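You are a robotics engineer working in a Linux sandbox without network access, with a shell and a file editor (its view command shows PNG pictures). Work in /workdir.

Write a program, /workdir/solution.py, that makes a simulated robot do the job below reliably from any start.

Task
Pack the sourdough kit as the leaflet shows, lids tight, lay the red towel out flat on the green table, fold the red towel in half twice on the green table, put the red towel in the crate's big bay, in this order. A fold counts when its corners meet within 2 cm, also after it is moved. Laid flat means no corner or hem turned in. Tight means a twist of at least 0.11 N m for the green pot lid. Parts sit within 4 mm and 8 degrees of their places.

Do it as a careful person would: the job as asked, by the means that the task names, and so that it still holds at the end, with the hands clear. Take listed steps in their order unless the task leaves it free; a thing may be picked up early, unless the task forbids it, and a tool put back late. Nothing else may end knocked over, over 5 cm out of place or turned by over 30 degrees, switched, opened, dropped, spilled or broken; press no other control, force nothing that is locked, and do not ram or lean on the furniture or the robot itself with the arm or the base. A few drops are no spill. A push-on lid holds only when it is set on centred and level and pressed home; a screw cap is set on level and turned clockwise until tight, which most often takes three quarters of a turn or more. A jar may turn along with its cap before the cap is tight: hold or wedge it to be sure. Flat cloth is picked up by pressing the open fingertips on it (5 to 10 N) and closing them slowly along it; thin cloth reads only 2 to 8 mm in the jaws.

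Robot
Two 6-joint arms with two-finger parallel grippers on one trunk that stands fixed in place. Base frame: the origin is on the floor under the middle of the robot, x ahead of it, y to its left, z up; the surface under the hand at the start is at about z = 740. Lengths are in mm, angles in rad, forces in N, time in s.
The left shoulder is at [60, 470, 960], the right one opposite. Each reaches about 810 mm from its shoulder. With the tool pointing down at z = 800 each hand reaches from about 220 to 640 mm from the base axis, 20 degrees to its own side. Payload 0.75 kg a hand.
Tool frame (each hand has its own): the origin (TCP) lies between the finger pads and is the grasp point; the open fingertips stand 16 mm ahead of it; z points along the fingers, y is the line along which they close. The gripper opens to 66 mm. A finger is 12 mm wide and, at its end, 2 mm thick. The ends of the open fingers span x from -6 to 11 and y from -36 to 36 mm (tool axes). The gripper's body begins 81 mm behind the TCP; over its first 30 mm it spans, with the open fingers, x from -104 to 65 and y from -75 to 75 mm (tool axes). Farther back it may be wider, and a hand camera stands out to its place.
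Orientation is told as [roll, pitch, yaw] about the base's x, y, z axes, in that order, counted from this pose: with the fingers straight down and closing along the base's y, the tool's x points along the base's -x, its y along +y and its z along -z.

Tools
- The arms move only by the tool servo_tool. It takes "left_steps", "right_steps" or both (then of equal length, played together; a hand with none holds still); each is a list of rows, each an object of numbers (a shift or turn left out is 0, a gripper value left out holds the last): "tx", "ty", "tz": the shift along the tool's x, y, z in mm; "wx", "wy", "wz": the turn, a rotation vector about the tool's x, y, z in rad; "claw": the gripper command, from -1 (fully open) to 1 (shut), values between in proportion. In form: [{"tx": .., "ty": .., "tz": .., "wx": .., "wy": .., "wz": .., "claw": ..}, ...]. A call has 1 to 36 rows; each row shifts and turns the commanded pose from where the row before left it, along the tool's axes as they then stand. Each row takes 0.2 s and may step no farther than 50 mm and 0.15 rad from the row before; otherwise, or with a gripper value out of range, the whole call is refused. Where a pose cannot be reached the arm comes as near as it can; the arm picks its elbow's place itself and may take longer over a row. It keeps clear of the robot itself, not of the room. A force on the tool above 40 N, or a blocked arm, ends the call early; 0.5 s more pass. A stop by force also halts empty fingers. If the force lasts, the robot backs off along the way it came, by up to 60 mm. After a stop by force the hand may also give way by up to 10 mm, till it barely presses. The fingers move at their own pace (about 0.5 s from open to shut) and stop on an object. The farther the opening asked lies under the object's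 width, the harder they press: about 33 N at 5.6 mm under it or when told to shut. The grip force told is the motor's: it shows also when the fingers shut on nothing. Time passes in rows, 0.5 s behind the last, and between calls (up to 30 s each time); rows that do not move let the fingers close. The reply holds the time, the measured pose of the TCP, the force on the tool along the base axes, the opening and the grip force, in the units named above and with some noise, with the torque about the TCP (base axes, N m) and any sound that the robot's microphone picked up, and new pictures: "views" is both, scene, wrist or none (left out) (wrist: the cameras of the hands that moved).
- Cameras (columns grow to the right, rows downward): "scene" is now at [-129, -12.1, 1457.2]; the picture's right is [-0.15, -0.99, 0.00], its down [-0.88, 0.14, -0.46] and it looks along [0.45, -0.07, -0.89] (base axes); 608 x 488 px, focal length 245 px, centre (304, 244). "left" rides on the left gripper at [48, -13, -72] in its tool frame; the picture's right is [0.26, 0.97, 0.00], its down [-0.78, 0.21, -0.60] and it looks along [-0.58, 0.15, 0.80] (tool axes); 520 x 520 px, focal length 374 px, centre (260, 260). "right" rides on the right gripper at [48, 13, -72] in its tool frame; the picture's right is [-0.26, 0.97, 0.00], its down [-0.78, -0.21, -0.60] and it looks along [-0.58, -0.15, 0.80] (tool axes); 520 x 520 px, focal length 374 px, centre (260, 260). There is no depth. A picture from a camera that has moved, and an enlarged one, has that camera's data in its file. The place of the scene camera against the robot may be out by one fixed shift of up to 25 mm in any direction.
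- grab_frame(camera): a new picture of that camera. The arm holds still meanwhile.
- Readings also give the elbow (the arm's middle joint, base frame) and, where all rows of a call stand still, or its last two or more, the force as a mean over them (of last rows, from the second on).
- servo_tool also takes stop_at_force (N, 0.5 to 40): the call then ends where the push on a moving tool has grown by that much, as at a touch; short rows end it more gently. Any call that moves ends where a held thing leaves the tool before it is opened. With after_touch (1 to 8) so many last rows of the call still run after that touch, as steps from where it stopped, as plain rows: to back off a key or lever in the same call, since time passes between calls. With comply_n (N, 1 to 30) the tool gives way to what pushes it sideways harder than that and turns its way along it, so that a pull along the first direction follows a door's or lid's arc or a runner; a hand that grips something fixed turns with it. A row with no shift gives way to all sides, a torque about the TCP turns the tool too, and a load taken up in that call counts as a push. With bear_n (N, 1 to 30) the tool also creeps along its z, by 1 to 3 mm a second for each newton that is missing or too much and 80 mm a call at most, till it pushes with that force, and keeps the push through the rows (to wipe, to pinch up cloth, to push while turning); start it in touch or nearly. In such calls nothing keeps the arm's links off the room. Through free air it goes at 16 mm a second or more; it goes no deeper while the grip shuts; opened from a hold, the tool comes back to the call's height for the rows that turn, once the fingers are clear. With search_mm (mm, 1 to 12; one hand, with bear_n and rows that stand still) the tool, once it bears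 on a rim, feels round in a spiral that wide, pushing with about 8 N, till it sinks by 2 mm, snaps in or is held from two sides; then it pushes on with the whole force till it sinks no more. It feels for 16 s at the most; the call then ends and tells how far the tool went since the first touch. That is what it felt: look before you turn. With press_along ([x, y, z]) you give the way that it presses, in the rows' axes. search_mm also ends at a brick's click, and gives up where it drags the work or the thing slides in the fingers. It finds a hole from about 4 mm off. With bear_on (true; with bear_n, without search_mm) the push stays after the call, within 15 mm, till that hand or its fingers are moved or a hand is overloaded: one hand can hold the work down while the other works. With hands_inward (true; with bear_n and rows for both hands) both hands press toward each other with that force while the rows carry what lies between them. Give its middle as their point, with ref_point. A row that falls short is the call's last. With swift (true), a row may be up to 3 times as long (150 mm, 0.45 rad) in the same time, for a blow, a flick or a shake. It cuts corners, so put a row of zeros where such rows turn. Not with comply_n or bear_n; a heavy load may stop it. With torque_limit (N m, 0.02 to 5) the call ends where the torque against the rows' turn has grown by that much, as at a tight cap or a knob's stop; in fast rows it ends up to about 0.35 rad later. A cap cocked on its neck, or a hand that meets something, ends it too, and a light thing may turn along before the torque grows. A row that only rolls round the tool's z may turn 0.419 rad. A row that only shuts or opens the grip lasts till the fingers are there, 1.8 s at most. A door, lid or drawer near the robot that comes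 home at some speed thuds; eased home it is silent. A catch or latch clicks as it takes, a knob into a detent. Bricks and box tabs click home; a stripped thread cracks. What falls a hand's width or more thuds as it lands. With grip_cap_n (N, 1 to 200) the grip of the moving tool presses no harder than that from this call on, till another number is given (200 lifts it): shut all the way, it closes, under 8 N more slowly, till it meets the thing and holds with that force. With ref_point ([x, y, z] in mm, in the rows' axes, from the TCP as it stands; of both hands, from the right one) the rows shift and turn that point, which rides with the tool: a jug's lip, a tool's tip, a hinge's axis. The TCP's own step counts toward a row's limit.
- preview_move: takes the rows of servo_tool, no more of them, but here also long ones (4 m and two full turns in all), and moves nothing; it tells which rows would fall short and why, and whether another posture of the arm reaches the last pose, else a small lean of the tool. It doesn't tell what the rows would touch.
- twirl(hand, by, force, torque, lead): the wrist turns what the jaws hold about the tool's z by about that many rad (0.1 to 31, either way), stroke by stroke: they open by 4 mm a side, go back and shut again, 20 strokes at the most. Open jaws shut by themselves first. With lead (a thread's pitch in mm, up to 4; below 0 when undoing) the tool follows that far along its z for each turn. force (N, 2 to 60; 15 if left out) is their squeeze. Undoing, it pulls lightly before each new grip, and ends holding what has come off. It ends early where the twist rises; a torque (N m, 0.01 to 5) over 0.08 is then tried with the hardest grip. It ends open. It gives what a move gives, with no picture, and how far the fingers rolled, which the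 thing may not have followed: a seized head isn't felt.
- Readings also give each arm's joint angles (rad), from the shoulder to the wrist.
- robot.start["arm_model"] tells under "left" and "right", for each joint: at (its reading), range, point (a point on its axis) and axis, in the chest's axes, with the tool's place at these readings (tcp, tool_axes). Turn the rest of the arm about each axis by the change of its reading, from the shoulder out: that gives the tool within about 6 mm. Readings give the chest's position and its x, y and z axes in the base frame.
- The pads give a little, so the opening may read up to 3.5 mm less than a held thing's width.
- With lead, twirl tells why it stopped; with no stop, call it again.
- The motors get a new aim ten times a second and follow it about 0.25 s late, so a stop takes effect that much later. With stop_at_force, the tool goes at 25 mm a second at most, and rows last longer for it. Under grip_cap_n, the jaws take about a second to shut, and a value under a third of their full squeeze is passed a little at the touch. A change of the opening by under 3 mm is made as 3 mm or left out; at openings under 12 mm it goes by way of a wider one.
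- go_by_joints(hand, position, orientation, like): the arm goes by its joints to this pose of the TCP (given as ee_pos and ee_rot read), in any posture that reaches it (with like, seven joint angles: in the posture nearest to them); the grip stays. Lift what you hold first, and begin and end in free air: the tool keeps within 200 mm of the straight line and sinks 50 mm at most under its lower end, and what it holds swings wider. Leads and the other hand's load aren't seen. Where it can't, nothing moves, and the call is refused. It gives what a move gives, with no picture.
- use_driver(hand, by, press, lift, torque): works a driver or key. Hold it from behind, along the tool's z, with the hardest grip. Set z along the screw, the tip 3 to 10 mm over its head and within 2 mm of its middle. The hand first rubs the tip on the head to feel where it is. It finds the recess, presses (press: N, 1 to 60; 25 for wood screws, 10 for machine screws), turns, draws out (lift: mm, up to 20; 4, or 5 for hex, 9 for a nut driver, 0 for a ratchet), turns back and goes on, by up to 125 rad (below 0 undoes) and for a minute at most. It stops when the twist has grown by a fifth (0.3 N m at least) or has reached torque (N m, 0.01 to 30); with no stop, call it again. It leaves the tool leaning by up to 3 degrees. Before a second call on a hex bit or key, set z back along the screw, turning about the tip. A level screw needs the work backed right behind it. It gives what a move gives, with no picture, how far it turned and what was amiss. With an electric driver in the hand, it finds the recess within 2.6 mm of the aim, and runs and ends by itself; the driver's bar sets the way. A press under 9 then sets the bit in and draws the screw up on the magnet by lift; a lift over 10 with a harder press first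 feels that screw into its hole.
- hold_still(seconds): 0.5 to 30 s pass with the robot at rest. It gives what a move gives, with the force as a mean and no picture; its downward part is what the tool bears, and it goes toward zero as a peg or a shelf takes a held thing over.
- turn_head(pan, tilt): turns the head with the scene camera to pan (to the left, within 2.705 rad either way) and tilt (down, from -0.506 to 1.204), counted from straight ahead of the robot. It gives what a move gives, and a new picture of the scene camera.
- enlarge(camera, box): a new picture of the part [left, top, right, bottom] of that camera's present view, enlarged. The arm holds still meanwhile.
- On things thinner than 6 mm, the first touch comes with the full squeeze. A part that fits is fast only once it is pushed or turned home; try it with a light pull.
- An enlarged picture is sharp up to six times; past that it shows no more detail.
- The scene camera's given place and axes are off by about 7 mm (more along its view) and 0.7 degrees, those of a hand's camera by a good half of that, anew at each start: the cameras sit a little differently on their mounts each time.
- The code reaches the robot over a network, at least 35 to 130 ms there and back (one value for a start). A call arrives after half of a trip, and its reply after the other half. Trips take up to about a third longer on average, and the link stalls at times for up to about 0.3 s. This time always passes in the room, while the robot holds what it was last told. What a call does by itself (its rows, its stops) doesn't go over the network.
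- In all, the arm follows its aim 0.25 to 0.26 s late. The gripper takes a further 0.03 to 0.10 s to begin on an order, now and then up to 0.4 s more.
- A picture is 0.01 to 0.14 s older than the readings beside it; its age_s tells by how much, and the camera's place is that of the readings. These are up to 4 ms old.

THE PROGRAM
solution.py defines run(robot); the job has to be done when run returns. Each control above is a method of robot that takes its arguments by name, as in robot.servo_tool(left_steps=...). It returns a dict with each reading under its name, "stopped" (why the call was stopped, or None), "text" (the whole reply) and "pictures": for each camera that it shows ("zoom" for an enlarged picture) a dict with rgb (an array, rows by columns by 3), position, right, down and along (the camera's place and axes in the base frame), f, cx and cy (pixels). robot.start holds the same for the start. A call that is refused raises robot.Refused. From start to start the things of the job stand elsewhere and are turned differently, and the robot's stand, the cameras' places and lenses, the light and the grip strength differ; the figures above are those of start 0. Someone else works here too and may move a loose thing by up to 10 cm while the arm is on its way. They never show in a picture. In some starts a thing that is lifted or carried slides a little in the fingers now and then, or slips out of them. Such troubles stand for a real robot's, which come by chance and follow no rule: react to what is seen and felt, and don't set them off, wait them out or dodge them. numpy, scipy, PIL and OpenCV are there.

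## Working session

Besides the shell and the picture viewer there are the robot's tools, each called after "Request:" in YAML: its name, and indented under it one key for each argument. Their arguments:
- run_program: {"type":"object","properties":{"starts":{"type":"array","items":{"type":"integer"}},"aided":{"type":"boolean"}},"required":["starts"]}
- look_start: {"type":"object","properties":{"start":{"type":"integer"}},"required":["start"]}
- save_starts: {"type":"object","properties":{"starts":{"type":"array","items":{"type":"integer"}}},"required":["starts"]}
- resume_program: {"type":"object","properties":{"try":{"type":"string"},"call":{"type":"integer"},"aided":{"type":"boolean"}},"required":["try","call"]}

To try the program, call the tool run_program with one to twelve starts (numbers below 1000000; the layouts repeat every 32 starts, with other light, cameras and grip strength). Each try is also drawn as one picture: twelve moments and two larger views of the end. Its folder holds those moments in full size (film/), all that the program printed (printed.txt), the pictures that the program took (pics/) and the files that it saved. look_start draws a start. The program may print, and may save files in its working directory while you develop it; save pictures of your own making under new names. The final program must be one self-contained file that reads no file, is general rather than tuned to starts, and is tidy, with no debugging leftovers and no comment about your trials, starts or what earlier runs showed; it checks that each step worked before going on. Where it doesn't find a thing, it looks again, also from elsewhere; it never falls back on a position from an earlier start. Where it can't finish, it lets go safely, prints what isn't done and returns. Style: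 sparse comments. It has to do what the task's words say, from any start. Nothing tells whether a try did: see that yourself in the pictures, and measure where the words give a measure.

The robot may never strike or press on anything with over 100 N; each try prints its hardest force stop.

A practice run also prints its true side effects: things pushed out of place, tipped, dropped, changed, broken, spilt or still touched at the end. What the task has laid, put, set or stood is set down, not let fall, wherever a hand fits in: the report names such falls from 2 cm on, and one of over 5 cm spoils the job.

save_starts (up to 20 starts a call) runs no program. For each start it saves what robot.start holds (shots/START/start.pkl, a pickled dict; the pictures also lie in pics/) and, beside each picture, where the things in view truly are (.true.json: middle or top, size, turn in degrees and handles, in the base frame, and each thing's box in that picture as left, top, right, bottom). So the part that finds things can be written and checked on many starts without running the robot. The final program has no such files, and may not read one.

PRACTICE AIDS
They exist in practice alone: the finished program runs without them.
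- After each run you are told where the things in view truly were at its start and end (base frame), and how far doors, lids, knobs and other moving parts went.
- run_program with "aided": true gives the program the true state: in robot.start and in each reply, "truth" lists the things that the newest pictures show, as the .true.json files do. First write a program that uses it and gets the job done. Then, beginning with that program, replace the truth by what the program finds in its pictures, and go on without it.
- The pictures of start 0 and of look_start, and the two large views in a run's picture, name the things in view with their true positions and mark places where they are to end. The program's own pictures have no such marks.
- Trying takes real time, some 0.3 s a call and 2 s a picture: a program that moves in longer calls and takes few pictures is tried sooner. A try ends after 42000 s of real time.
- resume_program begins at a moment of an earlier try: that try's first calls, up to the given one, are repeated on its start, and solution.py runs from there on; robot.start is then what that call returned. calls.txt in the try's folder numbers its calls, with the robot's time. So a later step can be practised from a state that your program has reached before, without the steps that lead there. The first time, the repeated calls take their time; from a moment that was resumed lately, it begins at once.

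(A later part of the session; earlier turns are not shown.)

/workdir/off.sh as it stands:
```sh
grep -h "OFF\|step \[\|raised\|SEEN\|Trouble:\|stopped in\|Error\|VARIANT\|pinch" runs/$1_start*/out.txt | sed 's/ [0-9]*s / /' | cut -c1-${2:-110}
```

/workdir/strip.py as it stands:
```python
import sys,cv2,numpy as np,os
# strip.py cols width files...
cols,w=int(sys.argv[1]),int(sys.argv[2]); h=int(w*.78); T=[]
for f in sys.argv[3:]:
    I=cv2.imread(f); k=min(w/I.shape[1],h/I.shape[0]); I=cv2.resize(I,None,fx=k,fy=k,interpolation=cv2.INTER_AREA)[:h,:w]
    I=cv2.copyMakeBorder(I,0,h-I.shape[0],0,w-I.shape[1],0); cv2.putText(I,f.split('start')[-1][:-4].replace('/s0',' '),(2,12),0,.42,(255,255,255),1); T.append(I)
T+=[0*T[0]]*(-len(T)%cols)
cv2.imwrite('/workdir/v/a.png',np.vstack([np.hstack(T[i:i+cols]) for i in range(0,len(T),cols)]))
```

Request:
resume_program:
  try: "039_start2"
  call: 346
  aided: true

```text
start 2: the program ran to its end; ended at 655 s after 50 calls; force stops 0; side effects: sk starter on the floor; sk flour on the floor; sk flour lid on the floor; sk seed on the floor; sk seed lid on the floor; sk salt on the floor; picture: runs/043_start2/film.png
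truly, at the start (base frame, mm): sourdough kit crate middle [601.0, -340.0, 758.0], turned -119.0 degrees; starter pot middle [514.0, 232.0, 771.0], turned 154.0 degrees; flour pot middle [348.0, 358.0, 768.0], turned -118.0 degrees; seed pot middle [606.0, 85.0, 765.0], turned -117.0 degrees; salt pot middle [610.0, 405.0, 762.0], turned -74.0 degrees; round flour brush middle [424.0, 236.0, 768.0], turned 0.0 degrees; small bowl scraper middle [533.0, 440.0, 776.0], turned -112.0 degrees; green pot lid middle [604.0, 278.0, 747.0], turned 161.0 degrees; yellow pot lid middle [488.0, 95.0, 747.0], turned -158.0 degrees; purple pot lid middle [507.0, 334.0, 747.0], turned -180.0 degrees; blue pot lid middle [320.0, 178.0, 747.0], turned -120.0 degrees; red towel middle [410.0, -37.0, 758.0], its own corners [[470.0, 22.0, 741.0], [540.0, -83.0, 752.0], [350.0, -58.0, 741.0], [351.0, 77.0, 741.0]], 29% lying open; green table top [600.0, -20.0, 740.0], turned -90.0 degrees; crate's big bay top [656.0, -370.0, 745.0], turned -119.0 degrees; scraper rest middle [533.0, 440.0, 749.0], turned -112.0 degrees
truly, at the end (base frame, mm): sourdough kit crate middle [464.0, -419.0, 758.0], turned -9.0 degrees; green pot lid middle [591.0, 351.0, 747.0], turned 164.0 degrees; red towel middle [473.0, -338.0, 749.0], its own corners [[400.0, -236.0, 751.0], [398.0, -240.0, 754.0], [391.0, -244.0, 746.0], [397.0, -239.0, 749.0]], 26% lying open; green table top [600.0, -20.0, 740.0], turned -90.0 degrees; crate's big bay top [474.0, -358.0, 745.0], turned -9.0 degrees
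```

```bash
cd /workdir && bash off.sh 043; grep patted runs/043_start2/out.txt | tail -1; python3 strip.py 4 420 runs/043_start2/s*_left.jpg $(ls runs/043_start2/s*_look.jpg | sed -n 2,3p) && echo ok
```

```text
9 pinch left [511.9 159.4 742. ] lean 17 [ 0.3 -0.   0.8] 7.2 50.0 20
9 pinch right [387.9 101.  742. ] lean 33 [0.3 2.1 0.3] 6.4 50.0 20
10   raised [('left', 2.6), ('right', 5.2)]
11 OFF lifted hang [-9 -1  0 -9] y [  0 -24 -60 -67]
13 OFF hung [-32 -19  -1   0] [  0 -11 -30 -32] gap 46
15 OFF laid [-24  -9   0  -4] [  0 -12 -15 -12] gap 29
23 OFF released [-25 -10   0  -6] [  0 -11 -15 -12] gap 29
27 OFF before [-25 -10   0  -6] [  0 -11 -15 -12] gap 29
29 OFF patted [-19  -4   0   0] [  0 -11 -14 -13] gap 27
33 OFF released [-23  -8   0  -4] [  0 -11 -14 -11] gap 27
33 SEEN [181 212] 13 0.254
40 pinch right [317.1  41.4 742. ] lean 8 [-8.4  3.7 -1.6] 7.0 50.0 9
41   raised [('right', 4.3)]
43 OFF towed [-8 -3  0 -2] [ 0 -6 -7 -7] gap 12
49 OFF end [-9 -3  0 -4] [ 0 -6 -8 -7] gap 13
29 615s   patted [-19.2   1.8   0.5]
ok
```

View /workdir/v/a.png

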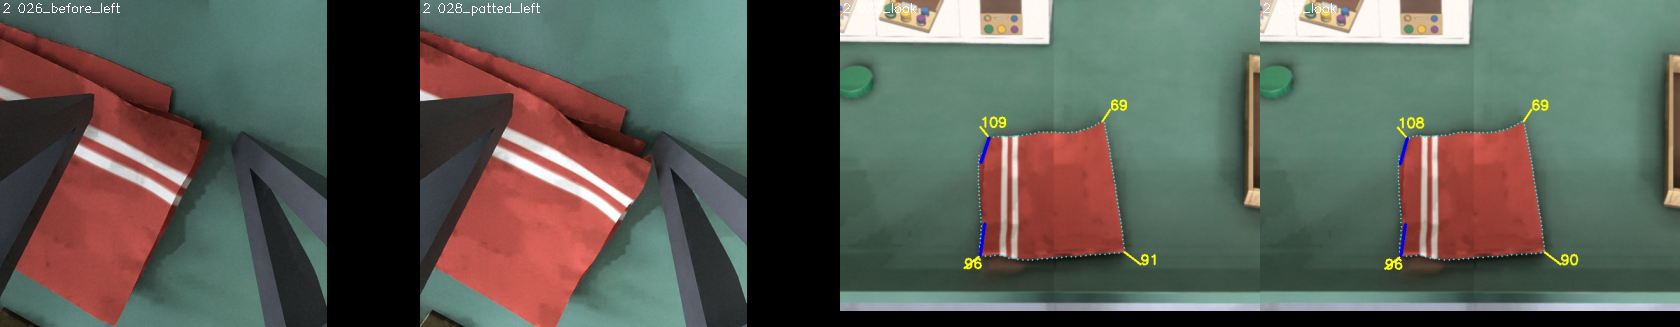

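```bash
cd /workdir && wc -l src/* && cat src/75_fold.py
```

```text
    96 src/10_geom.py
   415 src/20_view.py
    40 src/30_kin.py
   276 src/40_rig.py
   362 src/50_scene.py
    88 src/55_plan.py
   529 src/60_kit.py
   150 src/70_towel.py
   633 src/75_fold.py
    52 src/90_run.py
  2641 total
# ---------------------------------------------------------------- handling the towel

GAPE = 50.0
ONE_LAYER, TWO_LAYERS = 0.8, 2.75  # the least widths of pinches
Grasp = collections.namedtuple('Grasp', 'point way play')  # the fingers close along way, give or take play degrees


def tip_grasp(tip):
    """A pinch with the outer fingertip just inside the tip; at a true corner it closes across the long hem."""
    if tip.hem is None:
        return Grasp(tip.point - (GAPE / 2 + 10) * tip.out, -tip.out, 40 if tip.angle < 75 * DEG else 90)
    side = -np.sqrt(2) * tip.out - tip.hem
    way = unit(side + 0.18 * tip.hem)
    return Grasp(tip.point + 14 * tip.hem + 6 * side + GAPE / 2 * way, way, 20)


def limb(arm, T):
    """Points of the hand and the forearm."""
    q = arm.joints(T)
    elbow = arm.shoulder + spin(q[0] * Z) @ spin(q[1] * Y) @ UPPER
    core = np.vstack([np.linspace(carry(T, -110 * Z), wrist(T), 4), np.linspace(wrist(T), elbow, 10)])
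    return np.vstack([carry(T, hand_points(GAPE))] + [core + 35 * way for way in (X, Y, Z, -X, -Y, -Z)])


class Hands:
    """Pinches, carries and lets go of cloth."""

    def __init__(self, rig, scene):
        self.rig, self.scene = rig, scene
        self.holding = []  # the latest last

    def span(self):
        return norm(self.holding[0].tip - self.holding[-1].tip)

    def move(self, *legs, speed=210.0, rest=0):
        arrived = self.rig.go(*legs, speed=speed, rest=rest, touching=len(legs[0]) > 1)
        log('  moved', arrived, [(arm.side, arm.miss(T), arm.width, int(180 - tilt(T) / DEG), self.rig.reply[arm.side + '_ft_force']) for arm, T in legs[-1].items()])  #DBG
        if not arrived:
            self.jaws(self.holding, [0])
        if any(arm.width < ONE_LAYER for arm in self.holding):
            raise Trouble('the towel slipped out of the fingers')
        if not arrived:
            self.rig.go(legs[-1], speed=speed / 2)

    def jaws(self, arms, widths, shifts=None, before=None):
        """Takes the fingers through the widths, briskly if the hands shift meanwhile; tells whether they got to the end."""
        rows = {arm: [{'claw': float(1 - 2 * width / OPEN)} for width in widths] for arm in arms}
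        for arm, shift in (shifts or {}).items():
            path = [shifted(arm.aim, (k + 1) / len(widths) * shift) for k in range(len(widths))]
            for row, step in zip(rows[arm], arm.rows(path)):
                row.update(step)
        return self.rig.play({arm: before[arm] + rows[arm] for arm in rows} if before else rows)

    def descents(self, poses, force):
        return {arm: arm.path(shifted(T, 8 * Z), 90) + arm.path(arm.pressing(force, T), 70, shifted(T, 8 * Z))
                for arm, T in poses.items()}

    def bear(self, poses, force):
        self.rig.follow(self.descents(poses, force), touching=True)

    def approach(self, poses, gape):
        if any(arm.strain(T) > 1.1 for arm, T in poses.items()):
            raise Trouble('the towel cannot be reached')
        self.jaws(poses, [gape])
        Relief(self.scene, 'towel').travel({arm: shifted(T, 40 * Z) for arm, T in poses.items()}, 0)

    def level(self):
        """Touches the table with each fingertip, to learn at which roll both bear alike."""
        relief, poses, heights = Relief(self.scene), {}, []
        for arm in self.rig.arms:
            spots = [pose([x, arm.sign * y, TABLE], downward(-arm.sign * 60 * DEG)) @ pose(-TIP)
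                     for x in range(350, 540, 30) for y in range(120, 440, 30) if abs(arm.sign * y - self.scene.table.foot[1]) < 540]
            poses[arm] = min(spots, key=lambda T: relief.cost(arm, shifted(T, Z), hand_points(OPEN)))
        self.jaws(poses, [OPEN])
        relief.travel({arm: shifted(T, 20 * Z) for arm, T in poses.items()}, 0)
        for side in (1, -1):
            tip = TIP + side * (OPEN / 2 + 2) * Y
            self.bear({arm: T @ pose(tip, spin(side * 3 * DEG * X)) @ pose(-tip) for arm, T in poses.items()}, 9)
            heights.append([carry(arm.tool, tip)[2] for arm in poses])
        for arm, roll in zip(poses, np.subtract(*heights) / (OPEN + 4)):
            log('level', arm.side, '%.2f' % (roll / DEG), heights, arm.tip)  #DBG
            arm.correct_roll(roll * (abs(roll) < 1.5 * DEG))
        self.withdraw(poses, 130)

    def gather(self, poses, ways, gape, force):
        """The outer fingertips gather the cloth along the ways, or with no way both do, slowly."""
        shut = {arm: shifted(T, gape / 2 * ways[arm]) for arm, T in poses.items()}
        paths = self.descents(poses, force)
        for _ in range(3):
            shifts = {arm: gape / 2 * ways[arm] for arm in poses if ways[arm].any()}
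            widths = np.linspace(gape, 0, 2 + int(gape / (5 if shifts else 8)))[1:]
            if self.jaws(poses, widths, shifts, self.rig.rows(paths, rest=3)):
                break
            gape = max(arm.width for arm in poses)
            paths = {arm: [arm.pressing(force, arm.tool)] for arm in poses}
        else:
            self.jaws(poses, [0])
        for arm, T in shut.items(): log('pinch', arm.side, carry(T, TIP), 'lean %.0f' % (180 - tilt(T) / DEG), arm.miss(T), arm.width, gape, force)  #DBG
        return shut

    def pinch(self, poses, ways, gape, forces=(9,), least=ONE_LAYER):
        """Tries with each of the forces till all hands have caught cloth of the least width; tells whether they did."""
        thin = poses
        for again, force in enumerate(forces):
            if again:
                self.bear(thin, 12)
                self.jaws(thin, np.linspace(12, gape, 4))
            shut = self.gather(thin, ways, gape, force)
            self.rig.go({arm: shifted(T, 12 * Z) for arm, T in shut.items()}, speed=50)
            log('  raised', [(arm.side, arm.width) for arm in poses])  #DBG
            thin = {arm: T for arm, T in poses.items() if arm.width < least}
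            if not thin:
                break
        self.holding += poses
        return not thin

    def smooth_out(self, poses, ways, gape, pull=0):
        """Opens the fingers while they bear down, the outer ones against the ways, which spreads the pleats again.

        Before that they draw the cloth between the hands taut by pull."""
        self.bear(poses, 6)
        if pull:
            self.rig.follow({arm: arm.path(arm.pressing(6, shifted(T, -pull * ways[arm])), 40, arm.aim)
                             for arm, T in poses.items()}, touching=True)
            log('  pulled', pull, [(arm.side, arm.miss(T)) for arm, T in poses.items()])  #DBG
        self.jaws(poses, np.linspace(12, gape, 6), {arm: -(gape / 2 + 4) * way for arm, way in ways.items()})
        log('  smoothed', [(arm.side, arm.miss(T), arm.width) for arm, T in poses.items()])  #DBG
        self.withdraw(poses)

    def slip_off(self, way, by=18):
        """The leading fingers open a little, and the others tip the pleat over that way."""
        self.jaws(self.holding, (12, 16, 16), {arm: 5 * way for arm in self.holding})
        self.rig.go({arm: shifted(arm.tool, 9 * Z) for arm in self.holding})
        self.jaws(self.holding, (20, 25, 30), {arm: (by + 7) * way for arm in self.holding})
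        self.jaws(self.holding, (30, 30, GAPE), {arm: 40 * Z for arm in self.holding})
        self.withdraw(self.holding)

    def let_go(self, arms):
        """Lowers what these hands hold, and opens them there."""
        relief, goals = Relief(self.scene, 'towel'), {}
        for arm in set(arms) & set(self.holding):
            room = -relief.depths(carry(arm.tool, hand_points(GAPE)))[2]
            if room > 30:
                goals[arm] = reaching(arm, arm.tip - (room - 15) * Z, arm.tool[:3, :3])
        if goals:
            self.rig.go(goals)
        self.jaws(arms, [GAPE])
        self.withdraw(arms)

    def withdraw(self, arms, rise=20):
        self.holding = [arm for arm in self.holding if arm not in arms]
        raised = {arm: shifted(arm.tool, rise * Z) for arm in arms}
        self.rig.go(raised, {arm: T @ pose(-40 * Z) for arm, T in raised.items()}, speed=130)
        self.rig.park(arms)


class Drape:
    """The towel as both hands hold it on a line, with cloth that long hanging from them.

    The line is given by its middle and by the bearing across it, away from the robot."""

    def __init__(self, hands, length, edge=0, gape=GAPE, **pinching):
        self.hands, self.arms, self.gape, self.pinching = hands, hands.rig.arms, gape, pinching
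        self.length, self.drop, self.edge = length, length + 12, edge
        self.middle = self.angle = self.span = None
        self.flung = False

    def poses(self, middle, angle, wider=0):
        along = heading(angle + np.pi / 2)
        return {arm: self.hand(arm, middle + arm.sign * (self.span / 2 + wider) * along, angle) for arm in self.arms}

    def hand(self, arm, point, angle):
        """Close together the hands lean apart, the nearer one more. On the table the fingertips stay level."""
        lean = np.interp(self.span, (170, 290), (1, 0)) * (25 + 9 * arm.sign * np.sin(angle))
        yaw = angle - arm.sign * np.pi / 2
        R = spin(5 * DEG * self.edge * heading(angle - np.pi / 2)) @ downward(yaw, lean * DEG)
        if point[2] < TABLE + 4:
            return reaching(arm, point, R, 0, yaw + np.pi * (np.cos(yaw - arm.radial(point)) < 0), 0.88)
        spare = (30 if self.flung and point[2] > TABLE + 80 else 10) * heading(arm.radial(point))
        return shifted(reaching(arm, point + spare, R, 0, angle if self.flung else None, 0.8), -spare)

    def ways(self):
        return {arm: self.edge * heading(self.angle) for arm in self.arms}

    def approach(self, left, right):
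        self.middle, self.span = np.r_[(left + right)[:2] / 2, TABLE + 2], max(norm(left - right), 130)
        self.angle = bearing(np.cross(left - right, Z))
        if any(arm.strain(T) > 1.1 for arm, T in self.poses(self.middle, self.angle).items()):
            raise Trouble('the towel cannot be reached')
        self.hands.approach(self.poses(self.middle + 30 * Z, self.angle, 30 * (self.span < 250)), self.gape)

    def pick_up(self):
        poses, ways = self.poses(self.middle, self.angle), self.ways()
        self.hands.move({arm: shifted(T, 35 * Z) for arm, T in poses.items()}, speed=120)
        held = self.hands.pinch(poses, ways, self.gape, **self.pinching)
        left, right = (carry(poses[arm], TIP) + self.gape / 2 * ways[arm] for arm in self.arms)
        self.middle, self.span = (left + right) / 2 + 12 * Z, norm(left - right)
        if held:
            self.span *= 1.022
            self.sweep(self.middle, self.angle, *[(0.3 * z * self.edge, z) for z in (70, self.drop + 40)])
        else:
            self.smooth_out()
            self.gape = min(self.gape + 4, GAPE)
        return held

    def sweep(self, origin, angle, *offsets, speed=150, rest=0):
        """Takes the line through places given by how far they lie behind and above the origin."""
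        legs = []
        for behind, above in offsets:
            middle = origin + behind * heading(angle) + above * Z
            count = int(max(norm(middle - self.middle) / (0.2 * speed), abs(angle - self.angle) / 0.09)) + 2
            legs += list(map(self.poses, np.linspace(self.middle, middle, count), np.linspace(self.angle, angle, count)))[1:]
            self.middle, self.angle = middle, angle
        self.hands.move(*legs, speed=240, rest=rest)

    def comb(self):
        """Draws the hanging cloth over the edge of the plate, so that all its hems curl away from the robot."""
        drop, back = self.drop, 10 * np.sqrt(self.drop - 25)
        snap(self.hands.rig, 'lifted')  #DBG
        self.sweep(np.array([PLATE[0], 0, PLATE[1]]), 0, (50, drop - 55), (-back, drop - 50), (20 - back, drop + 15), (90, drop + 15))

    def lay(self, end, angle, lead, edge=NEAR):
        """Lays the cloth down toward the end, where that edge is to be.

        It lands too far off by lead and is drawn up low over the ground, which makes all its layers taut."""
        drop = self.drop
        landing = [(drop - 22, drop + 55), (drop, drop + 40), (drop, drop + 7), (drop - 55, drop - 25),
                   (.45 * drop - 5, .63 * drop), (.18 * drop - 5, .33 * drop), (10, 24), (-2, 8), (-lead, 7)]
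        landing = np.add(landing, (lead, 0)) * (edge, 1)
        self.sweep(end, angle, landing[0])
        self.sweep(end, angle, *landing[1:3], speed=100, rest=2)
        snap(self.hands.rig, 'hung')  #DBG
        self.sweep(end, angle, *landing[3:], speed=120)
        snap(self.hands.rig, 'laid')  #DBG

    def fling(self, end):
        """Swings the cloth away and draws it briskly down to the end, so that all its layers land trailing."""
        swing = np.array([(50, 1.08), (155, 1.08), (260, 1.04), (142, .7), (42, .28), (15, .19)]) * (1, self.drop)
        self.flung = True
        self.sweep(end, 0, swing[0] + (0, 25), swing[0], rest=3)
        snap(self.hands.rig, 'hung')  #DBG
        middles = [end + (behind, 0, above) for behind, above in swing[1:]]
        legs = [self.poses(middle, 0) for middle in middles]
        self.hands.rig.follow({arm: [leg[arm] for leg in legs] for arm in self.arms}, touching=True, swift=True)
        log('  flung', self.hands.rig.reply['time_s'], [(arm.miss(T), arm.width) for arm, T in legs[-1].items()])  #DBG
        self.middle = middles[-1]
        self.sweep(end, 0, (4, 12), (-6, 7), speed=80)
        snap(self.hands.rig, 'laid')  #DBG

    def smooth_out(self):
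        self.span -= 4
        self.hands.smooth_out(self.poses(np.r_[self.middle[:2], TABLE + 2], self.angle), self.ways(), self.gape)


class Sheet(Drape):
    """The open towel, held by the corners of its near or its far edge. Far out the hands lean off the leaflet."""

    turned_over = False

    def hand(self, arm, point, angle):
        yaw = angle + arm.sign * self.edge * (135 if self.turned_over else 45) * DEG
        toward = yaw if self.edge == FAR and not self.turned_over else None
        return reaching(arm, point, downward(yaw), np.interp(point[0], (430, 520), (0, 22)), toward)

    def ways(self):
        return {arm: self.edge * heading(self.angle - arm.sign * self.edge * 45 * DEG) for arm in self.arms}

    def stretch(self):
        """Moves the hands apart till the hem holds them back."""
        while self.span < min(self.hands.span() + 8, LONG - 60):
            self.span += 12
            self.sweep(self.middle, self.angle, (0, 0))
        log('stretched', self.span, self.hands.span())  #DBG
        self.span = self.hands.span() + 2


class Folder:
    """Works in a lane of the table to the left of the crate; its origin is the middle of the flat towel's near hem."""

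    def __init__(self, rig, scene):
< truncated lines 293-370 >
...p is kept, and the other hand takes the trailing corner on its side.
        Where two grips close together did not open the towel, it first hangs from one of them again."""
        holding, span, relief = self.hands.holding, self.hands.span(), Relief(self.scene, 'towel')
        close = 0 < span < LONG
        if close and outline.lies_open():
            return self.hands.let_go(self.rig.arms)
        other = dict(itertools.permutations(self.rig.arms))
        ends = [(outline.hem_end(keeper.tip), keeper) for keeper in holding if not (close and self.by_hem)]
        options = [(self.pinching(other[keeper], tip_grasp(end), relief)[0], end, keeper) for end, keeper in ends if end]
        _, end, keeper = min([(np.inf, None, holding[-1])] + options, key=first)
        arm, self.by_hem = other[keeper], bool(end)
        log('REGRIP', arm.side, bool(end), [int(min(o[0], 999)) for o in options])  #DBG
        if arm in holding:
            self.hands.let_go([arm])
            if close and not end:
                return
        self.pinch(lambda outline: {arm: tip_grasp(outline.hem_end(keeper.tip) or end if end else outline.trailing(arm))})

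    def hanging(self, x, ys, z, least=0):
        return {arm: reaching(arm, np.array([x, y, TABLE + max(z, 15)]), downward(-arm.sign * 50 * DEG), least)
                for arm, y in ys.items()}

    def stretch(self):
        """Moves the hands apart till the towel holds them back; returns their places across the lane."""
        middle, span = self.origin[1], max(self.hands.span(), 200)
        while span < 520:
            self.hands.move(self.hanging(430, {arm: middle + arm.sign * span / 2 for arm in self.rig.arms}, 420))
            if self.hands.span() < span - 8:
                break
            span += 20
        log('span', span, self.hands.span())  #DBG
        return {arm: middle + arm.sign * (self.hands.span() / 2 + 1) for arm in self.rig.arms}

    def hanging_length(self):
        try:
            outline, top = self.look(), self.hands.holding[0].tip
        except Trouble:
            return 200  # too short to hang into the picture
        eye, lowest = outline.view.eye, outline.extreme(-X).point
        bottom = eye + (lowest - eye) * (top[0] - 8 - eye[0]) / (lowest[0] - eye[0])
        log('length', top[2] - bottom[2], top)  #DBG
        return np.clip(top[2] - bottom[2], 150, 490)

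    def trail(self):
        """Lets the towel hang and draws it away over the table, so that its lowest part trails toward the robot."""
        holding, self.scene.towel[:] = self.hands.holding, 0
        top = max(arm.tip[2] for arm in holding) + 60
        self.hands.move({arm: reaching(arm, np.r_[arm.tip[:2], top], arm.tool[:3, :3]) for arm in holding})
        if len(holding) == 1:
            lanes = [{holding[0]: holding[0].sign * y} for y in (70, 0, 0, 40, 130)]
            self.hands.move(self.hanging(390, lanes.pop(0), 540), rest=3)
        else:
            lanes = [self.stretch()] * 4
        length = self.hanging_length()
        self.hands.move(self.hanging(232, lanes[0], length + 35), rest=3)
        self.hands.move(*[self.hanging(x, ys, length + z, 24)
                          for (x, z), ys in zip(((240, 15), (410, -65), (583, -290)), lanes[1:])], speed=160)

    def lift(self, drape, plan, height=2):
        """Lifts the towel by the two points that plan(outline, deeper) gives, farther in after each miss."""
        for deeper in (0, 2, 4, 6):
            outline = self.look(height)
            drape.approach(*plan(outline, deeper))
            if outline.has_moved(self.picture()):
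                log('MOVED')  #DBG
                self.rig.park()
            elif drape.pick_up():
                return drape
        raise Trouble('the fingers miss the towel')

    def spread(self, outline, held, edge):
        """Lifts the towel by the corners of one edge and lays it out so that they form that or the other edge."""
        def plan(outline, deeper):
            left, right = (tip.point for tip in outline.ends(held))
            along = (26 + deeper) * unit(left - right)
            return np.array([left - along, right + along]) + held * np.cross(along, Z)

        depth = SHORT if held == edge else np.clip(outline.sides[1::2].max(), SHORT - 50, SHORT)
        sheet = self.lift(Sheet(self.hands, depth - 44, held), plan)
        if outline.hem(held)[0] < LONG - 12:
            sheet.stretch()
        sheet.turned_over = held != edge
        if edge == NEAR:
            sheet.comb()
        sheet.lay(self.origin + (44 if edge == NEAR else depth - 44) * X, 0, 5, edge)
        if sheet.turned_over:
            self.hands.let_go(self.rig.arms)
        else:
            sheet.smooth_out()

    def iron(self, outline, corners, pull=0, height=2):
        """Strokes flat a corner for each hand: the inner fingertip pins the cloth, the outer one skims over it."""
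        relief, poses, ways = Relief(self.scene, 'towel'), {}, {}
        for k in corners:
            arm, corner, lack = self.rig.arms[k < 2], outline.corners[k], outline.lacks()[k]
            way = unit(outline.corners.mean(0) - corner)
            inside = np.clip(lack + max(44, lack + 8), 56, 130)
            cost, T = self.pinching(arm, Grasp(corner + (inside - 35) * way, way, 30), relief)
            if cost < np.inf and all(norm(gap(T, other)[:3]) > 220 for other in poses.values()):
                ways[arm] = way = unit(T[:3, 1] * (T[:3, 1] @ way))
                poses[arm] = pose(corner + inside * way, spin(3 * DEG * np.cross(Z, way)) @ T[:3, :3]) @ pose(-TIP)
        if not poses:
            return outline
        self.hands.approach(poses, 0)
        self.hands.smooth_out(poses, ways, 62, pull * (len(poses) == 2))
        return self.look(height)

    def smooth(self, outline, landed):
        """Irons the corners of the edge that landed last; a towel in shape is drawn taut and ironed crosswise."""
        if not outline.measures(LONG, SHORT, 32):
            return self.iron(outline, [k for k in ((0, 3) if landed == NEAR else (1, 2)) if outline.ears()[k]])
        for pair in ([0, 2], [1, 3]):
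            slack = np.hypot(LONG, SHORT) - norm(np.subtract(*outline.corners[pair]))
            lacks = outline.lacks()
            outline = self.iron(outline, pair, np.clip(slack / 2, 0, 12) + 5)
            outline = self.iron(outline, [k for k in pair if outline.ears()[k] and outline.lacks()[k] < lacks[k] - 5])
        return outline

    def neaten(self, outline):
        """Lifts the open towel by a sound edge and lays it out anew; tells whether it got flat.

        A corner that neither ironing nor combing brings out is tucked under, so the towel is then turned over."""
        moves = [(FAR, FAR)]
        while True:
            landed = -moves[-1][1]
            outline = self.smooth(outline, landed)
            ears = outline.ears()
            log('NEATEN', landed, ears, outline.is_whole(NEAR), outline.is_whole(FAR), '%.0f' % outline.hem(landed)[0], outline.is_flat())  #DBG
            hems = [outline.hem(edge)[0] for edge in (landed, -landed)]
            hopeless = outline.area < 0.55 or hems[0] < 0.7 * LONG or len(moves) > (2 if max(hems) < LONG - 40 else 6)
            if outline.is_flat() or hopeless:
                return outline.is_flat()
            large = ears & (outline.lacks() > 15)
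            in_vain = moves[-1] == (NEAR, NEAR) and (ears.any() or moves[-2] == (NEAR, NEAR))
            if outline.is_whole(NEAR) and not large[[0, 3]].any() and not in_vain:
                moves.append((NEAR, NEAR))
            elif ears.any() and outline.measures(LONG, SHORT, 20) and moves[-1] != (FAR, NEAR):
                moves.append((FAR, NEAR))
            else:
                moves.append((landed, landed))
            log('SPREAD', {(1, 1): 'N', (-1, 1): 'X', (-1, -1): 'F'}[moves[-1]])  #DBG
            self.spread(outline, *moves[-1])
            outline = self.look()

    def flatten(self, deadline):
        setbacks = 0
        while self.rig.reply['time_s'] < deadline and setbacks < 5:
            try:
                outline = self.look()
                if self.hands.holding:
                    self.regrip(outline)
                elif self.folds and not setbacks:
                    self.peel()
                elif outline.lies_open() and self.neaten(outline):
                    return
                else:
                    self.pinch(self.first_grip)
                setbacks = self.folds = 0
            except Trouble:
                log('TROUBLE', _sys.exc_info()[1])  #DBG
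                keepers = [arm for arm in self.hands.holding if arm.width > ONE_LAYER and not setbacks][:1]
                self.hands.let_go([arm for arm in self.rig.arms if arm not in keepers])
                setbacks += 1
                if not keepers:
                    self.scene.survey()
            while self.hands.holding:
                try:
                    self.trail()
                    break
                except Trouble:
                    log('TROUBLE', _sys.exc_info()[1])  #DBG
                    self.hands.let_go(sorted(self.hands.holding, key=lambda arm: arm.width)[:1])
        raise Trouble('the towel does not lie flat')

    def take_off_crate(self):
        """Moves the towel to the lane if it lies in or on the crate."""
        if (footprint(carry(self.scene.crate.T, 0.9 * CRATE_CORNERS)) * self.scene.towel > 0).sum() > 200:
            self.pinch(self.first_grip)
            arm, self.folds = self.hands.holding[0], 0
            way = (min(arm.tip[0], 480), arm.tip[1], 200), (380, 0, 400), (400, 110, 200)
            self.hands.move(*[self.hanging(x, {arm: y}, z) for x, y, z in way])
            self.hands.let_go([arm])
            self.scene.survey()

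    def halve(self, drape, sides, margins, beyond):
        """Lifts the towel from just beyond the middles of two sides, so that both halves hang."""
        def plan(outline, deeper):
            left, right = outline.middles()[sides]
            along = unit(left - right)
            return np.array([left - (margins[0] + deeper) * along, right + margins[1] * along]) + beyond * np.cross(along, Z)

        return self.lift(drape, plan, 3)

    def fold_lengthwise(self):
        """Leaves the doubled towel aslant, so that each hand reaches the middle of one long side."""
        x, angle = max(self.origin[0] + 52, 355), 25 * DEG
        drape = self.halve(Drape(self.hands, (SHORT - GAPE) / 2, gape=38), [3, 1], (18, 18), 2.5)
        drape.comb()
        drape.lay(np.array([x, 0.4 * x - 50, TABLE]) + GAPE / 2 * heading(angle), angle, 15)
        self.hands.slip_off(-heading(angle))
        self.folds = 1
        outline = self.iron(self.look(4), [1, 2], height=4)
        log('fold1', np.int32(outline.stripe_depths(*outline.corners[[1, 2]])), outline.ears(), outline.is_whole(FAR))  #DBG
        if not outline.is_halved():
            raise Trouble('the first fold is uneven')

    def square(self, outline):
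        """Pats the loose ends of the layers into line with one finger; the other passes above them."""
        arm, (_, _, corner, near) = self.rig.left, outline.corners
        way = unit(near - corner)
        R, fingertip = spin(14 * DEG * np.cross(way, Z)) @ downward(bearing(way) + np.pi / 2), TIP + OPEN / 2 * Y
        T = pose(np.r_[corner[:2], TABLE] + 14 * np.cross(Z, way) - 12 * way, R) @ pose(-fingertip)
        self.hands.approach({arm: T}, OPEN)
        self.hands.bear({arm: T}, 3)
        snap(self.rig, 'before', ['left'])  #DBG
        self.rig.follow({arm: arm.path(arm.pressing(3, shifted(T, 28 * way)), 40, arm.aim)}, touching=True)
        snap(self.rig, 'patted', ['left']); log('  patted', arm.miss(T, fingertip))  #DBG
        self.hands.withdraw([arm])

    def fold_across(self):
        """Leaves the new crease toward the robot. To catch both layers takes a firm push."""
        drape = Drape(self.hands, (LONG - GAPE) / 2, forces=(20, 23, 26), least=TWO_LAYERS)
        self.halve(drape, [2, 0], (24, 12), 5)
        drape.comb()
        drape.fling(np.array([self.origin[0] + 42, 40, TABLE]))
        both_layers = self.rig.left.width > TWO_LAYERS
        self.hands.slip_off(-X)
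        self.folds = 2
        if not (self.look(8).is_quartered(13) and both_layers):
            raise Trouble('the second fold is uneven')

    def towing(self, arm, T, way):
        """The tool poses that tow the folded towel, held at the edge that faces that way, over the wall into the bay."""
        C, angle, past = self.scene.crate.T, bearing(way), -np.inf
        axle, path = carry(T, TIP) - 130 * way, []
        while past < 196:
            turn = wrap(bearing(carry(C, (carry(inverse(C), axle)[1] - 110) * Y) - axle) - angle)
            angle += np.clip(turn, -0.1, 0.1)
            axle = axle + 14 * heading(angle) * (abs(turn) < 0.3)
            point = axle + 130 * heading(angle)
            past = 195 - carry(inverse(C), point)[1]
            point[2] = TABLE + np.interp(past, (-110, -30, 25, 80, 130, 196), (14, 85, 85, 52, 42, 13))
            path.append(reaching(arm, point, spin((angle - bearing(way)) * Z) @ T[:3, :3]))
        return path

    def tow(self, arm, outline, facing, deeper):
        """Pinches the middle of the crease that faces about that way, and tows the towel into the bay."""
        sides = zip(np.roll(outline.corners, 1, 0), outline.corners)
        way, middle = max(((np.cross(unit(b - a), Z), (a + b) / 2) for a, b in sides), key=lambda side: side[0] @ facing)
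        R = spin(8 * DEG * np.cross(Z, way)) @ downward(bearing(way) + np.pi / 2)
        T = reaching(arm, middle - (31 + deeper) * way - 12 * Z, R, 0, bearing(way) + np.pi / 2, 0.8)
        T = shifted(T, GAPE / 2 * way)
        self.hands.approach({arm: T}, GAPE)
        if outline.has_moved(self.picture()) or not self.hands.pinch({arm: T}, {arm: -way}, GAPE, least=TWO_LAYERS + 0.2):
            raise Trouble('the fingers miss the folded towel')
        self.hands.move(*[{arm: T} for T in self.towing(arm, pose(arm.tip, R) @ pose(-TIP), way)], speed=160)
        snap(self.rig, 'towed')  #DBG
        self.hands.slip_off(-self.scene.crate.T[:3, 1], 12)

    def stow(self):
        arm, facing = self.rig.right, -X
        for deeper in range(0, 10, 2):
            self.scene.survey()
            outline = self.look(14)
            in_bay = (np.abs(carry(inverse(self.scene.crate.T), outline.points) - Crate.BAY) < 135).all(1)
            if not outline.is_quartered(30 if in_bay.any() else 15) or in_bay.any() != in_bay.all():
                break
            if in_bay.all():
                return
            try:
                self.tow(arm, outline, facing, deeper)
            except Trouble:
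                log('TROUBLE', _sys.exc_info()[1])  #DBG
                facing = -arm.tool[:3, 1] if self.hands.holding else facing
                self.hands.let_go([arm])
        raise Trouble('the towel does not lie folded in the bay')
```

```bash
cd /workdir && cat src/90_run.py && cat src/40_rig.py
```

```text
# ---------------------------------------------------------------- the job

PATIENCE = 3000.0  # seconds after which the towel is not begun again


def put_towel_away(scene, packer, folder):
    """Begins again with laying the towel out whenever a later step comes out wrong."""
    with contextlib.suppress(Trouble):
        packer.set_rest_aside()
        folder.hands.level()
    deadline = scene.rig.reply['time_s'] + PATIENCE
    for tries_left in reversed(range(8)):
        try:
            folder.take_off_crate()
            packer.push_crate_aside()
            checkpoint(scene, 'aside')  #DBG
            folder.flatten(deadline)
            checkpoint(scene, 'flat')  #DBG
            folder.fold_lengthwise()
            checkpoint(scene, 'fold1')  #DBG
            folder.fold_across()
            checkpoint(scene, 'fold2')  #DBG
            return folder.stow()
        except Trouble:
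            log('TOWEL TROUBLE', _sys.exc_info()[1])  #DBG
            folder.hands.let_go(scene.rig.arms)
            scene.survey()
            if not tries_left:
                raise


def run(robot):
    rig = Rig(robot)
    scene = Scene(rig)
    packer, folder = Packer(rig, scene), Folder(rig, scene)
    undone = 'the kit is not packed, and the towel is not folded and put away'
    try:
        scene.survey()
        gauge(scene)  #DBG
        scene.calibrate()
        packer.pack()
        checkpoint(scene, 'packed')  #DBG
        undone = 'the towel is not folded and put away'
        put_towel_away(scene, packer, folder)
        print('Done: the kit is packed, and the folded towel lies in the bay.')
    except Trouble as trouble:
        print(f'Not done: {undone} ({trouble}).')
    try:
        packer.let_go()
        packer.put_rest_back()
    except Trouble as trouble:
        print(f'Not done: tidying up ({trouble}).')
# ---------------------------------------------------------------- the robot

OPEN = 66.0
TIP = np.array([3.4, 0, 15.7])
PAD = np.array([2.6, 0, 11.7])
FIXED = spread(0, 0, 0, 0, 0, 0)
STIFFNESS = np.array([345, 345, 345, 200, 200, 200]) * 1000.0
ROW_KEYS = ('tx', 'ty', 'tz', 'wx', 'wy', 'wz')


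class Arm:
    """One arm. Poses are true ones: the errors of its readings are learnt from its camera."""

    def __init__(self, rig, side):
        self.rig, self.side = rig, side
        self.shoulder = np.array(rig.reply['arm_model'][side]['point'][1]) + np.round(rig.reply['chest position'])
        self.sign = np.sign(self.shoulder[1])
        self.errors = np.zeros(18)  # joint zeros, twist of the base, twist of the tool
        self.doubt = np.diag(np.r_[(DEG * np.array([1, .3, .4, 2.5, 2, 2.5])) ** 2,
                                   np.diag(spread(15, 15, 2, .15, .15, .1)), np.diag(spread(.8, .7, .5, .25, .3, .1))])
        self.mount = inverse(self.reading) @ camera_pose(rig.reply['pictures'][side])
        self.slack = np.zeros(6)
        self.command = pose(self.compensated(self.angles)[:3, 3], downward(0))
        self.bias = np.zeros(6)
        self.aim = self.load = self.hold = None

    @property
    def reading(self):
        R = Rotation.from_euler('xyz', self.rig.reply[self.side + '_ee_rot']).as_matrix()
        return pose(self.rig.reply[self.side + '_ee_pos'], R @ downward(0))

    @property
    def angles(self):
        return backward(self.shoulder, self.reading)

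    @property
    def width(self):
        return self.rig.reply[self.side + '_grip_width']

    @property
    def tool(self):
        return self.true(self.angles, self.errors)

    @property
    def tip(self):
        return carry(self.tool, TIP)

    def frames(self, errors):
        return nudged(pose(self.shoulder), errors[6:12]), nudged(pose(), errors[12:])

    def true(self, q, errors):
        base, tool = self.frames(errors)
        return base @ forward(0 * Z, q + errors[:6])[0] @ tool

    def joints(self, T):
        base, tool = self.frames(self.errors)
        return backward(0 * Z, inverse(base) @ T @ inverse(tool)) - self.errors[:6]

    def strain(self, T):
        """0 where the arm reaches the pose with ease, 1 at its limits."""
        w = wrist(T) - self.shoulder - self.errors[6:9]
        if norm(w) > REACH:
            return (norm(w) - REACH) / 40 + 1
        q = self.joints(T)
        return max(0, (norm(w) - REACH) / 40 + 1, (220 - norm(w[:2])) / 70, (0.55 - q[4]) / 0.33, (q[4] - 1.9) / 0.25,
                   (abs(q[5]) - 2.5) / 0.45, (abs(q[3]) - 2.4) / 0.5, (q[1] - 1.1) / 0.11)

    def radial(self, point):
        return bearing(point[:2] - self.shoulder[:2])

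    def compensated(self, q):
        """The command under which the joints come to rest at q, given their sag and friction."""
        load = weight_moments(q)
        friction = np.array([4.0, 3.6 + 1.15 * abs(load[1]), 7.0, 2.2, 1.8, 5.0])
        return forward(self.shoulder, q + (friction * self.slack - 2.9 * load) / 1000)[0]

    def path(self, goal, speed=210.0, start=None, least=1):
        start = self.tool if start is None else start
        qa, qb = self.joints(start), self.joints(goal)
        a, b = start[:3, 3], goal[:3, 3]
        halfway = self.true((qa + qb) / 2, self.errors)
        turn = norm(gap(start, halfway)[3:]) + norm(gap(halfway, goal)[3:])
        count = int(np.ceil(max(norm(b - a) / (0.2 * speed), turn / 0.11, np.abs(qb - qa).max() / 0.2, least)))
        strides = np.ones(count) if count < 2 else np.r_[0.5, np.ones(count - 1), 0.6, 0.2]
        return [pose(a + s * (b - a), self.true(qa + s * (qb - qa), self.errors)[:3, :3])
                for s in np.cumsum(strides) / strides.sum()]

    def row(self, command, swift=False):
        step = gap(pose(), inverse(self.command) @ command)
        step /= max(1, max(norm(step[:3]) / 49.5, norm(step[3:]) / 0.149) / (3 if swift else 1))
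        self.command = self.command @ nudged(pose(), step)
        return dict(zip(ROW_KEYS, map(float, step)))

    def rows(self, path, swift=False):
        rows, last = [], self.angles
        for T in path:
            q = self.joints(T)
            self.slack = np.clip(self.slack + (q - last) / 0.004, -1, 1)
            rows.append(self.row(nudged(self.compensated(q), self.bias), swift))
            last = q
        return rows

    def resync(self):
        self.slack, self.bias = np.zeros(6), np.zeros(6)
        self.command = self.compensated(self.angles)

    def go(self, *goals, **options):
        return self.rig.go(*[{self: goal} for goal in goals], **options)

    def miss(self, goal, point=TIP):
        return carry(self.tool, point) - carry(goal, point)

    def nudge(self, by, point=TIP):
        """A small shift of a point of the tool. The wrist, whose joints stick least, makes most of it."""
        centre = wrist(self.command)
        lever = carry(self.command, point) - centre
        turn = 0.7 * np.cross(lever, by * (1, 1, 0)) / (lever @ lever)
        command = pose(centre + by - np.cross(turn, lever), spin(turn) @ self.command[:3, :3]) @ pose(LINKS[4])
        self.act([self.row(command)])

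    def lower(self, goal, point=TIP, stride=3.0, push=6.0, gate=np.inf):
        """Sinks to the goal in short steered steps, or till the command is ahead by push; returns the height left.

        Above the height gate only friction holds it up, and just there it sinks slowly unless it is well centred."""
        lag, behind, miss = 0.0, 0.0, self.miss(goal, point)
        while miss[2] > 0.7 and lag <= push and behind < 24:
            slow = gate < miss[2] < gate + 6 and norm(miss[:2]) > 1.0
            down = 1.2 if slow else min(stride, miss[2] + 0.5)
            self.nudge(np.r_[-0.6 * np.clip(miss[:2], -4, 4), -down], point)
            height, miss = miss[2], self.miss(goal, point)
            short = down - (height - miss[2])
            lag, behind = max(0.85 * lag + short, 0) * (miss[2] < gate), behind + short
            log('     lower', miss, '%.1f %.1f' % (lag, behind))  #DBG
        return miss[2]

    def pressing(self, force, start):
        """The command, past the pose start, under which the joints push straight down."""
        q = self.joints(start)
        return self.true(q - force * forward(0 * Z, q)[1][2] / STIFFNESS, self.errors)

    def press(self, force, start):
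        return self.rig.follow({self: self.path(self.pressing(force, start), 80, self.aim)}, touching=True)

    def roll(self, angle, step=0.14, **options):
        """Turns the last joint alone."""
        count = int(np.ceil(abs(angle) / step))
        self.command = self.command @ pose(R=spin(angle * Z))
        return self.act([{'wz': float(angle / count)}] * count, **options)

    def grip(self, opening, steps=1, **options):
        claws = 1 - 2 * np.linspace(self.width, opening, steps + 1)[1:] / OPEN
        return self.act([{'claw': float(np.clip(claw, -1, 1))} for claw in claws], **options)

    def check_load(self):
        if self.load and self.width < max(self.load.girth(self.hold) - 12, 0.8):
            part, self.load = self.load, None
            part.T = None
            raise Trouble(f'the {part.name} slipped out of the fingers')

    def act(self, rows, **options):
        reply = self.rig.call('servo_tool', **{self.side + '_steps': rows}, **options)
        if 'bear_n' in options or reply['stopped']:
            self.resync()
        return reply

    def picture(self):
        """What the hand's camera sees, placed in the tool frame."""
        shot = self.rig.call('grab_frame', camera=self.side)['pictures'][self.side]
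        return View(shot['rgb'], self.mount, shot['f'], (shot['cx'], shot['cy']))

    def find_mount(self, views):
        """Places the camera by the outline of the open fingers, against the brightest of all the backgrounds."""
        view = View(np.max([view.rgb for view in views], 0), self.mount, views[0].f, views[0].centre + 0.5)
        fingers = Fingers(self.width)
        slide(view, fingers, [pose()], np.array(list(itertools.product(range(-12, 13), repeat=3))))
        view.T, fingers.T = inverse(fingers.T) @ view.T, pose()
        align(view, {fingers: FIXED}, (), spread(5, 4, 5, .3, .3, .3), (4, 3, 2, 2), self.mount, any_edge=True)
        log('  mount', self.side, '%.2f' % align(view, {fingers: FIXED}, reaches=(2,), any_edge=True)[0][fingers], tw(gap(self.mount, view.T)))  #DBG
        self.mount = view.T

    def correct_roll(self, angle):
        """The fingers are rolled by that much more about the tool's x than was thought; the camera is not."""
        self.errors[15] += angle
        self.mount = pose(R=spin(-angle * X)) @ self.mount

    def camera_model(self):
        """The camera's pose, and how it changes with the errors."""
        q = self.angles
        T = self.true(q, self.errors) @ self.mount
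        return T, np.array([gap(T, self.true(q, self.errors + 1e-5 * e) @ self.mount) for e in np.eye(18)]).T * 1e5


class Rig:
    """The robot: both arms and the scene camera."""

    def __init__(self, robot):
        self.robot, self.reply = robot, robot.start
        self.left, self.right = Arm(self, 'left'), Arm(self, 'right')
        self.arms = self.left, self.right
        self.head, self.sounds = None, ''

    def call(self, name, **arguments):
        try:
            reply = getattr(self.robot, name)(**arguments)
        except self.robot.Refused as refusal:
            for arm in self.arms:
                arm.resync()
            raise Trouble(f'a call was refused: {refusal}') from None
        record(name, arguments, reply)  #DBG
        self.sounds += str(reply.get('heard', ''))
        if 'left_ee_pos' in reply:
            self.reply = reply
        return reply

    def play(self, rows, **options):
        """Plays the arms' rows together; tells whether they ran to their end."""
        reply = self.call('servo_tool', **{arm.side + '_steps': rows[arm] for arm in rows}, **options)
        if reply['stopped'] or any('out of reach' in key for key in reply):
            for arm in rows:
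                arm.resync()
            return False
        return True

    def rows(self, paths, rest=0, swift=False):
        count = max(map(len, paths.values())) + rest
        for arm, path in paths.items():
            arm.aim = path[-1]
        return {arm: arm.rows(path + path[-1:] * (count - len(path)), swift) for arm, path in paths.items()}

    def follow(self, paths, rest=0, touching=False, **options):
        rows = self.rows(paths, rest, 'swift' in options)
        count = max(map(len, rows.values()))
        if not all(self.play({arm: rows[arm][at:at + 36] for arm in paths}, **options) for at in range(0, count, 36)):
            return False
        if not touching:
            for arm in paths:
                arm.bias = gap(arm.compensated(arm.angles), arm.command)
        return True

    def go(self, *legs, speed=210.0, **options):
        """Moves the arms in step through the legs, each of which gives a pose for every arm that moves."""
        paths = {arm: [arm.tool] for arm in legs[0]}
        for leg in legs:
            count = max(len(arm.path(goal, speed, paths[arm][-1])) for arm, goal in leg.items())
            for arm, goal in leg.items():
                paths[arm] += arm.path(goal, speed, paths[arm][-1], max(count - 2, 1))
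        return self.follow({arm: path[1:] for arm, path in paths.items()}, **options)

    def park(self, arms=None):
        paths = {}
        for arm in arms or self.arms:
            goal = pose([290, arm.sign * 620, 1000], downward(0))
            if norm(gap(arm.tool, goal)[:3]) > 40:
                raised = shifted(arm.tool, max(900 - arm.tool[2, 3], 0) * Z)
                paths[arm] = arm.path(raised) + arm.path(goal, start=raised)
        if paths:
            self.follow(paths)

    def face(self, pan, tilt):
        self.call('turn_head', pan=pan, tilt=tilt)
        self.call('hold_still', seconds=0.5)
        shot = self.call('grab_frame', camera='scene')['pictures']['scene']
        self.head = View(shot['rgb'], camera_pose(shot), shot['f'], (shot['cx'], shot['cy']))

    def overview(self, points, f):
        """An enlarged scene picture of focal length f, tiled so as to cover the points."""
        size = self.head.size
        pixels = np.clip(self.head.project(points), 0, size)
        tile = size * self.head.f / f
        counts = np.minimum(np.ceil(np.ptp(pixels, axis=0) / tile - 0.02), size // tile).astype(int)
        corner = np.clip((pixels.min(0) + pixels.max(0) - counts * tile) / 2, 0, size - counts * tile)
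        shots = [[self.call('enlarge', camera='scene', box=np.r_[corner + tile * (i, j), corner + tile * (i + 1, j + 1)]
                            .tolist())['pictures']['zoom'] for i in range(counts[0])] for j in range(counts[1])]
        shot = shots[0][0]
        return View(np.vstack([np.hstack([shot['rgb'] for shot in row]) for row in shots]),
                    self.head.T, shot['f'], (shot['cx'], shot['cy']))
```

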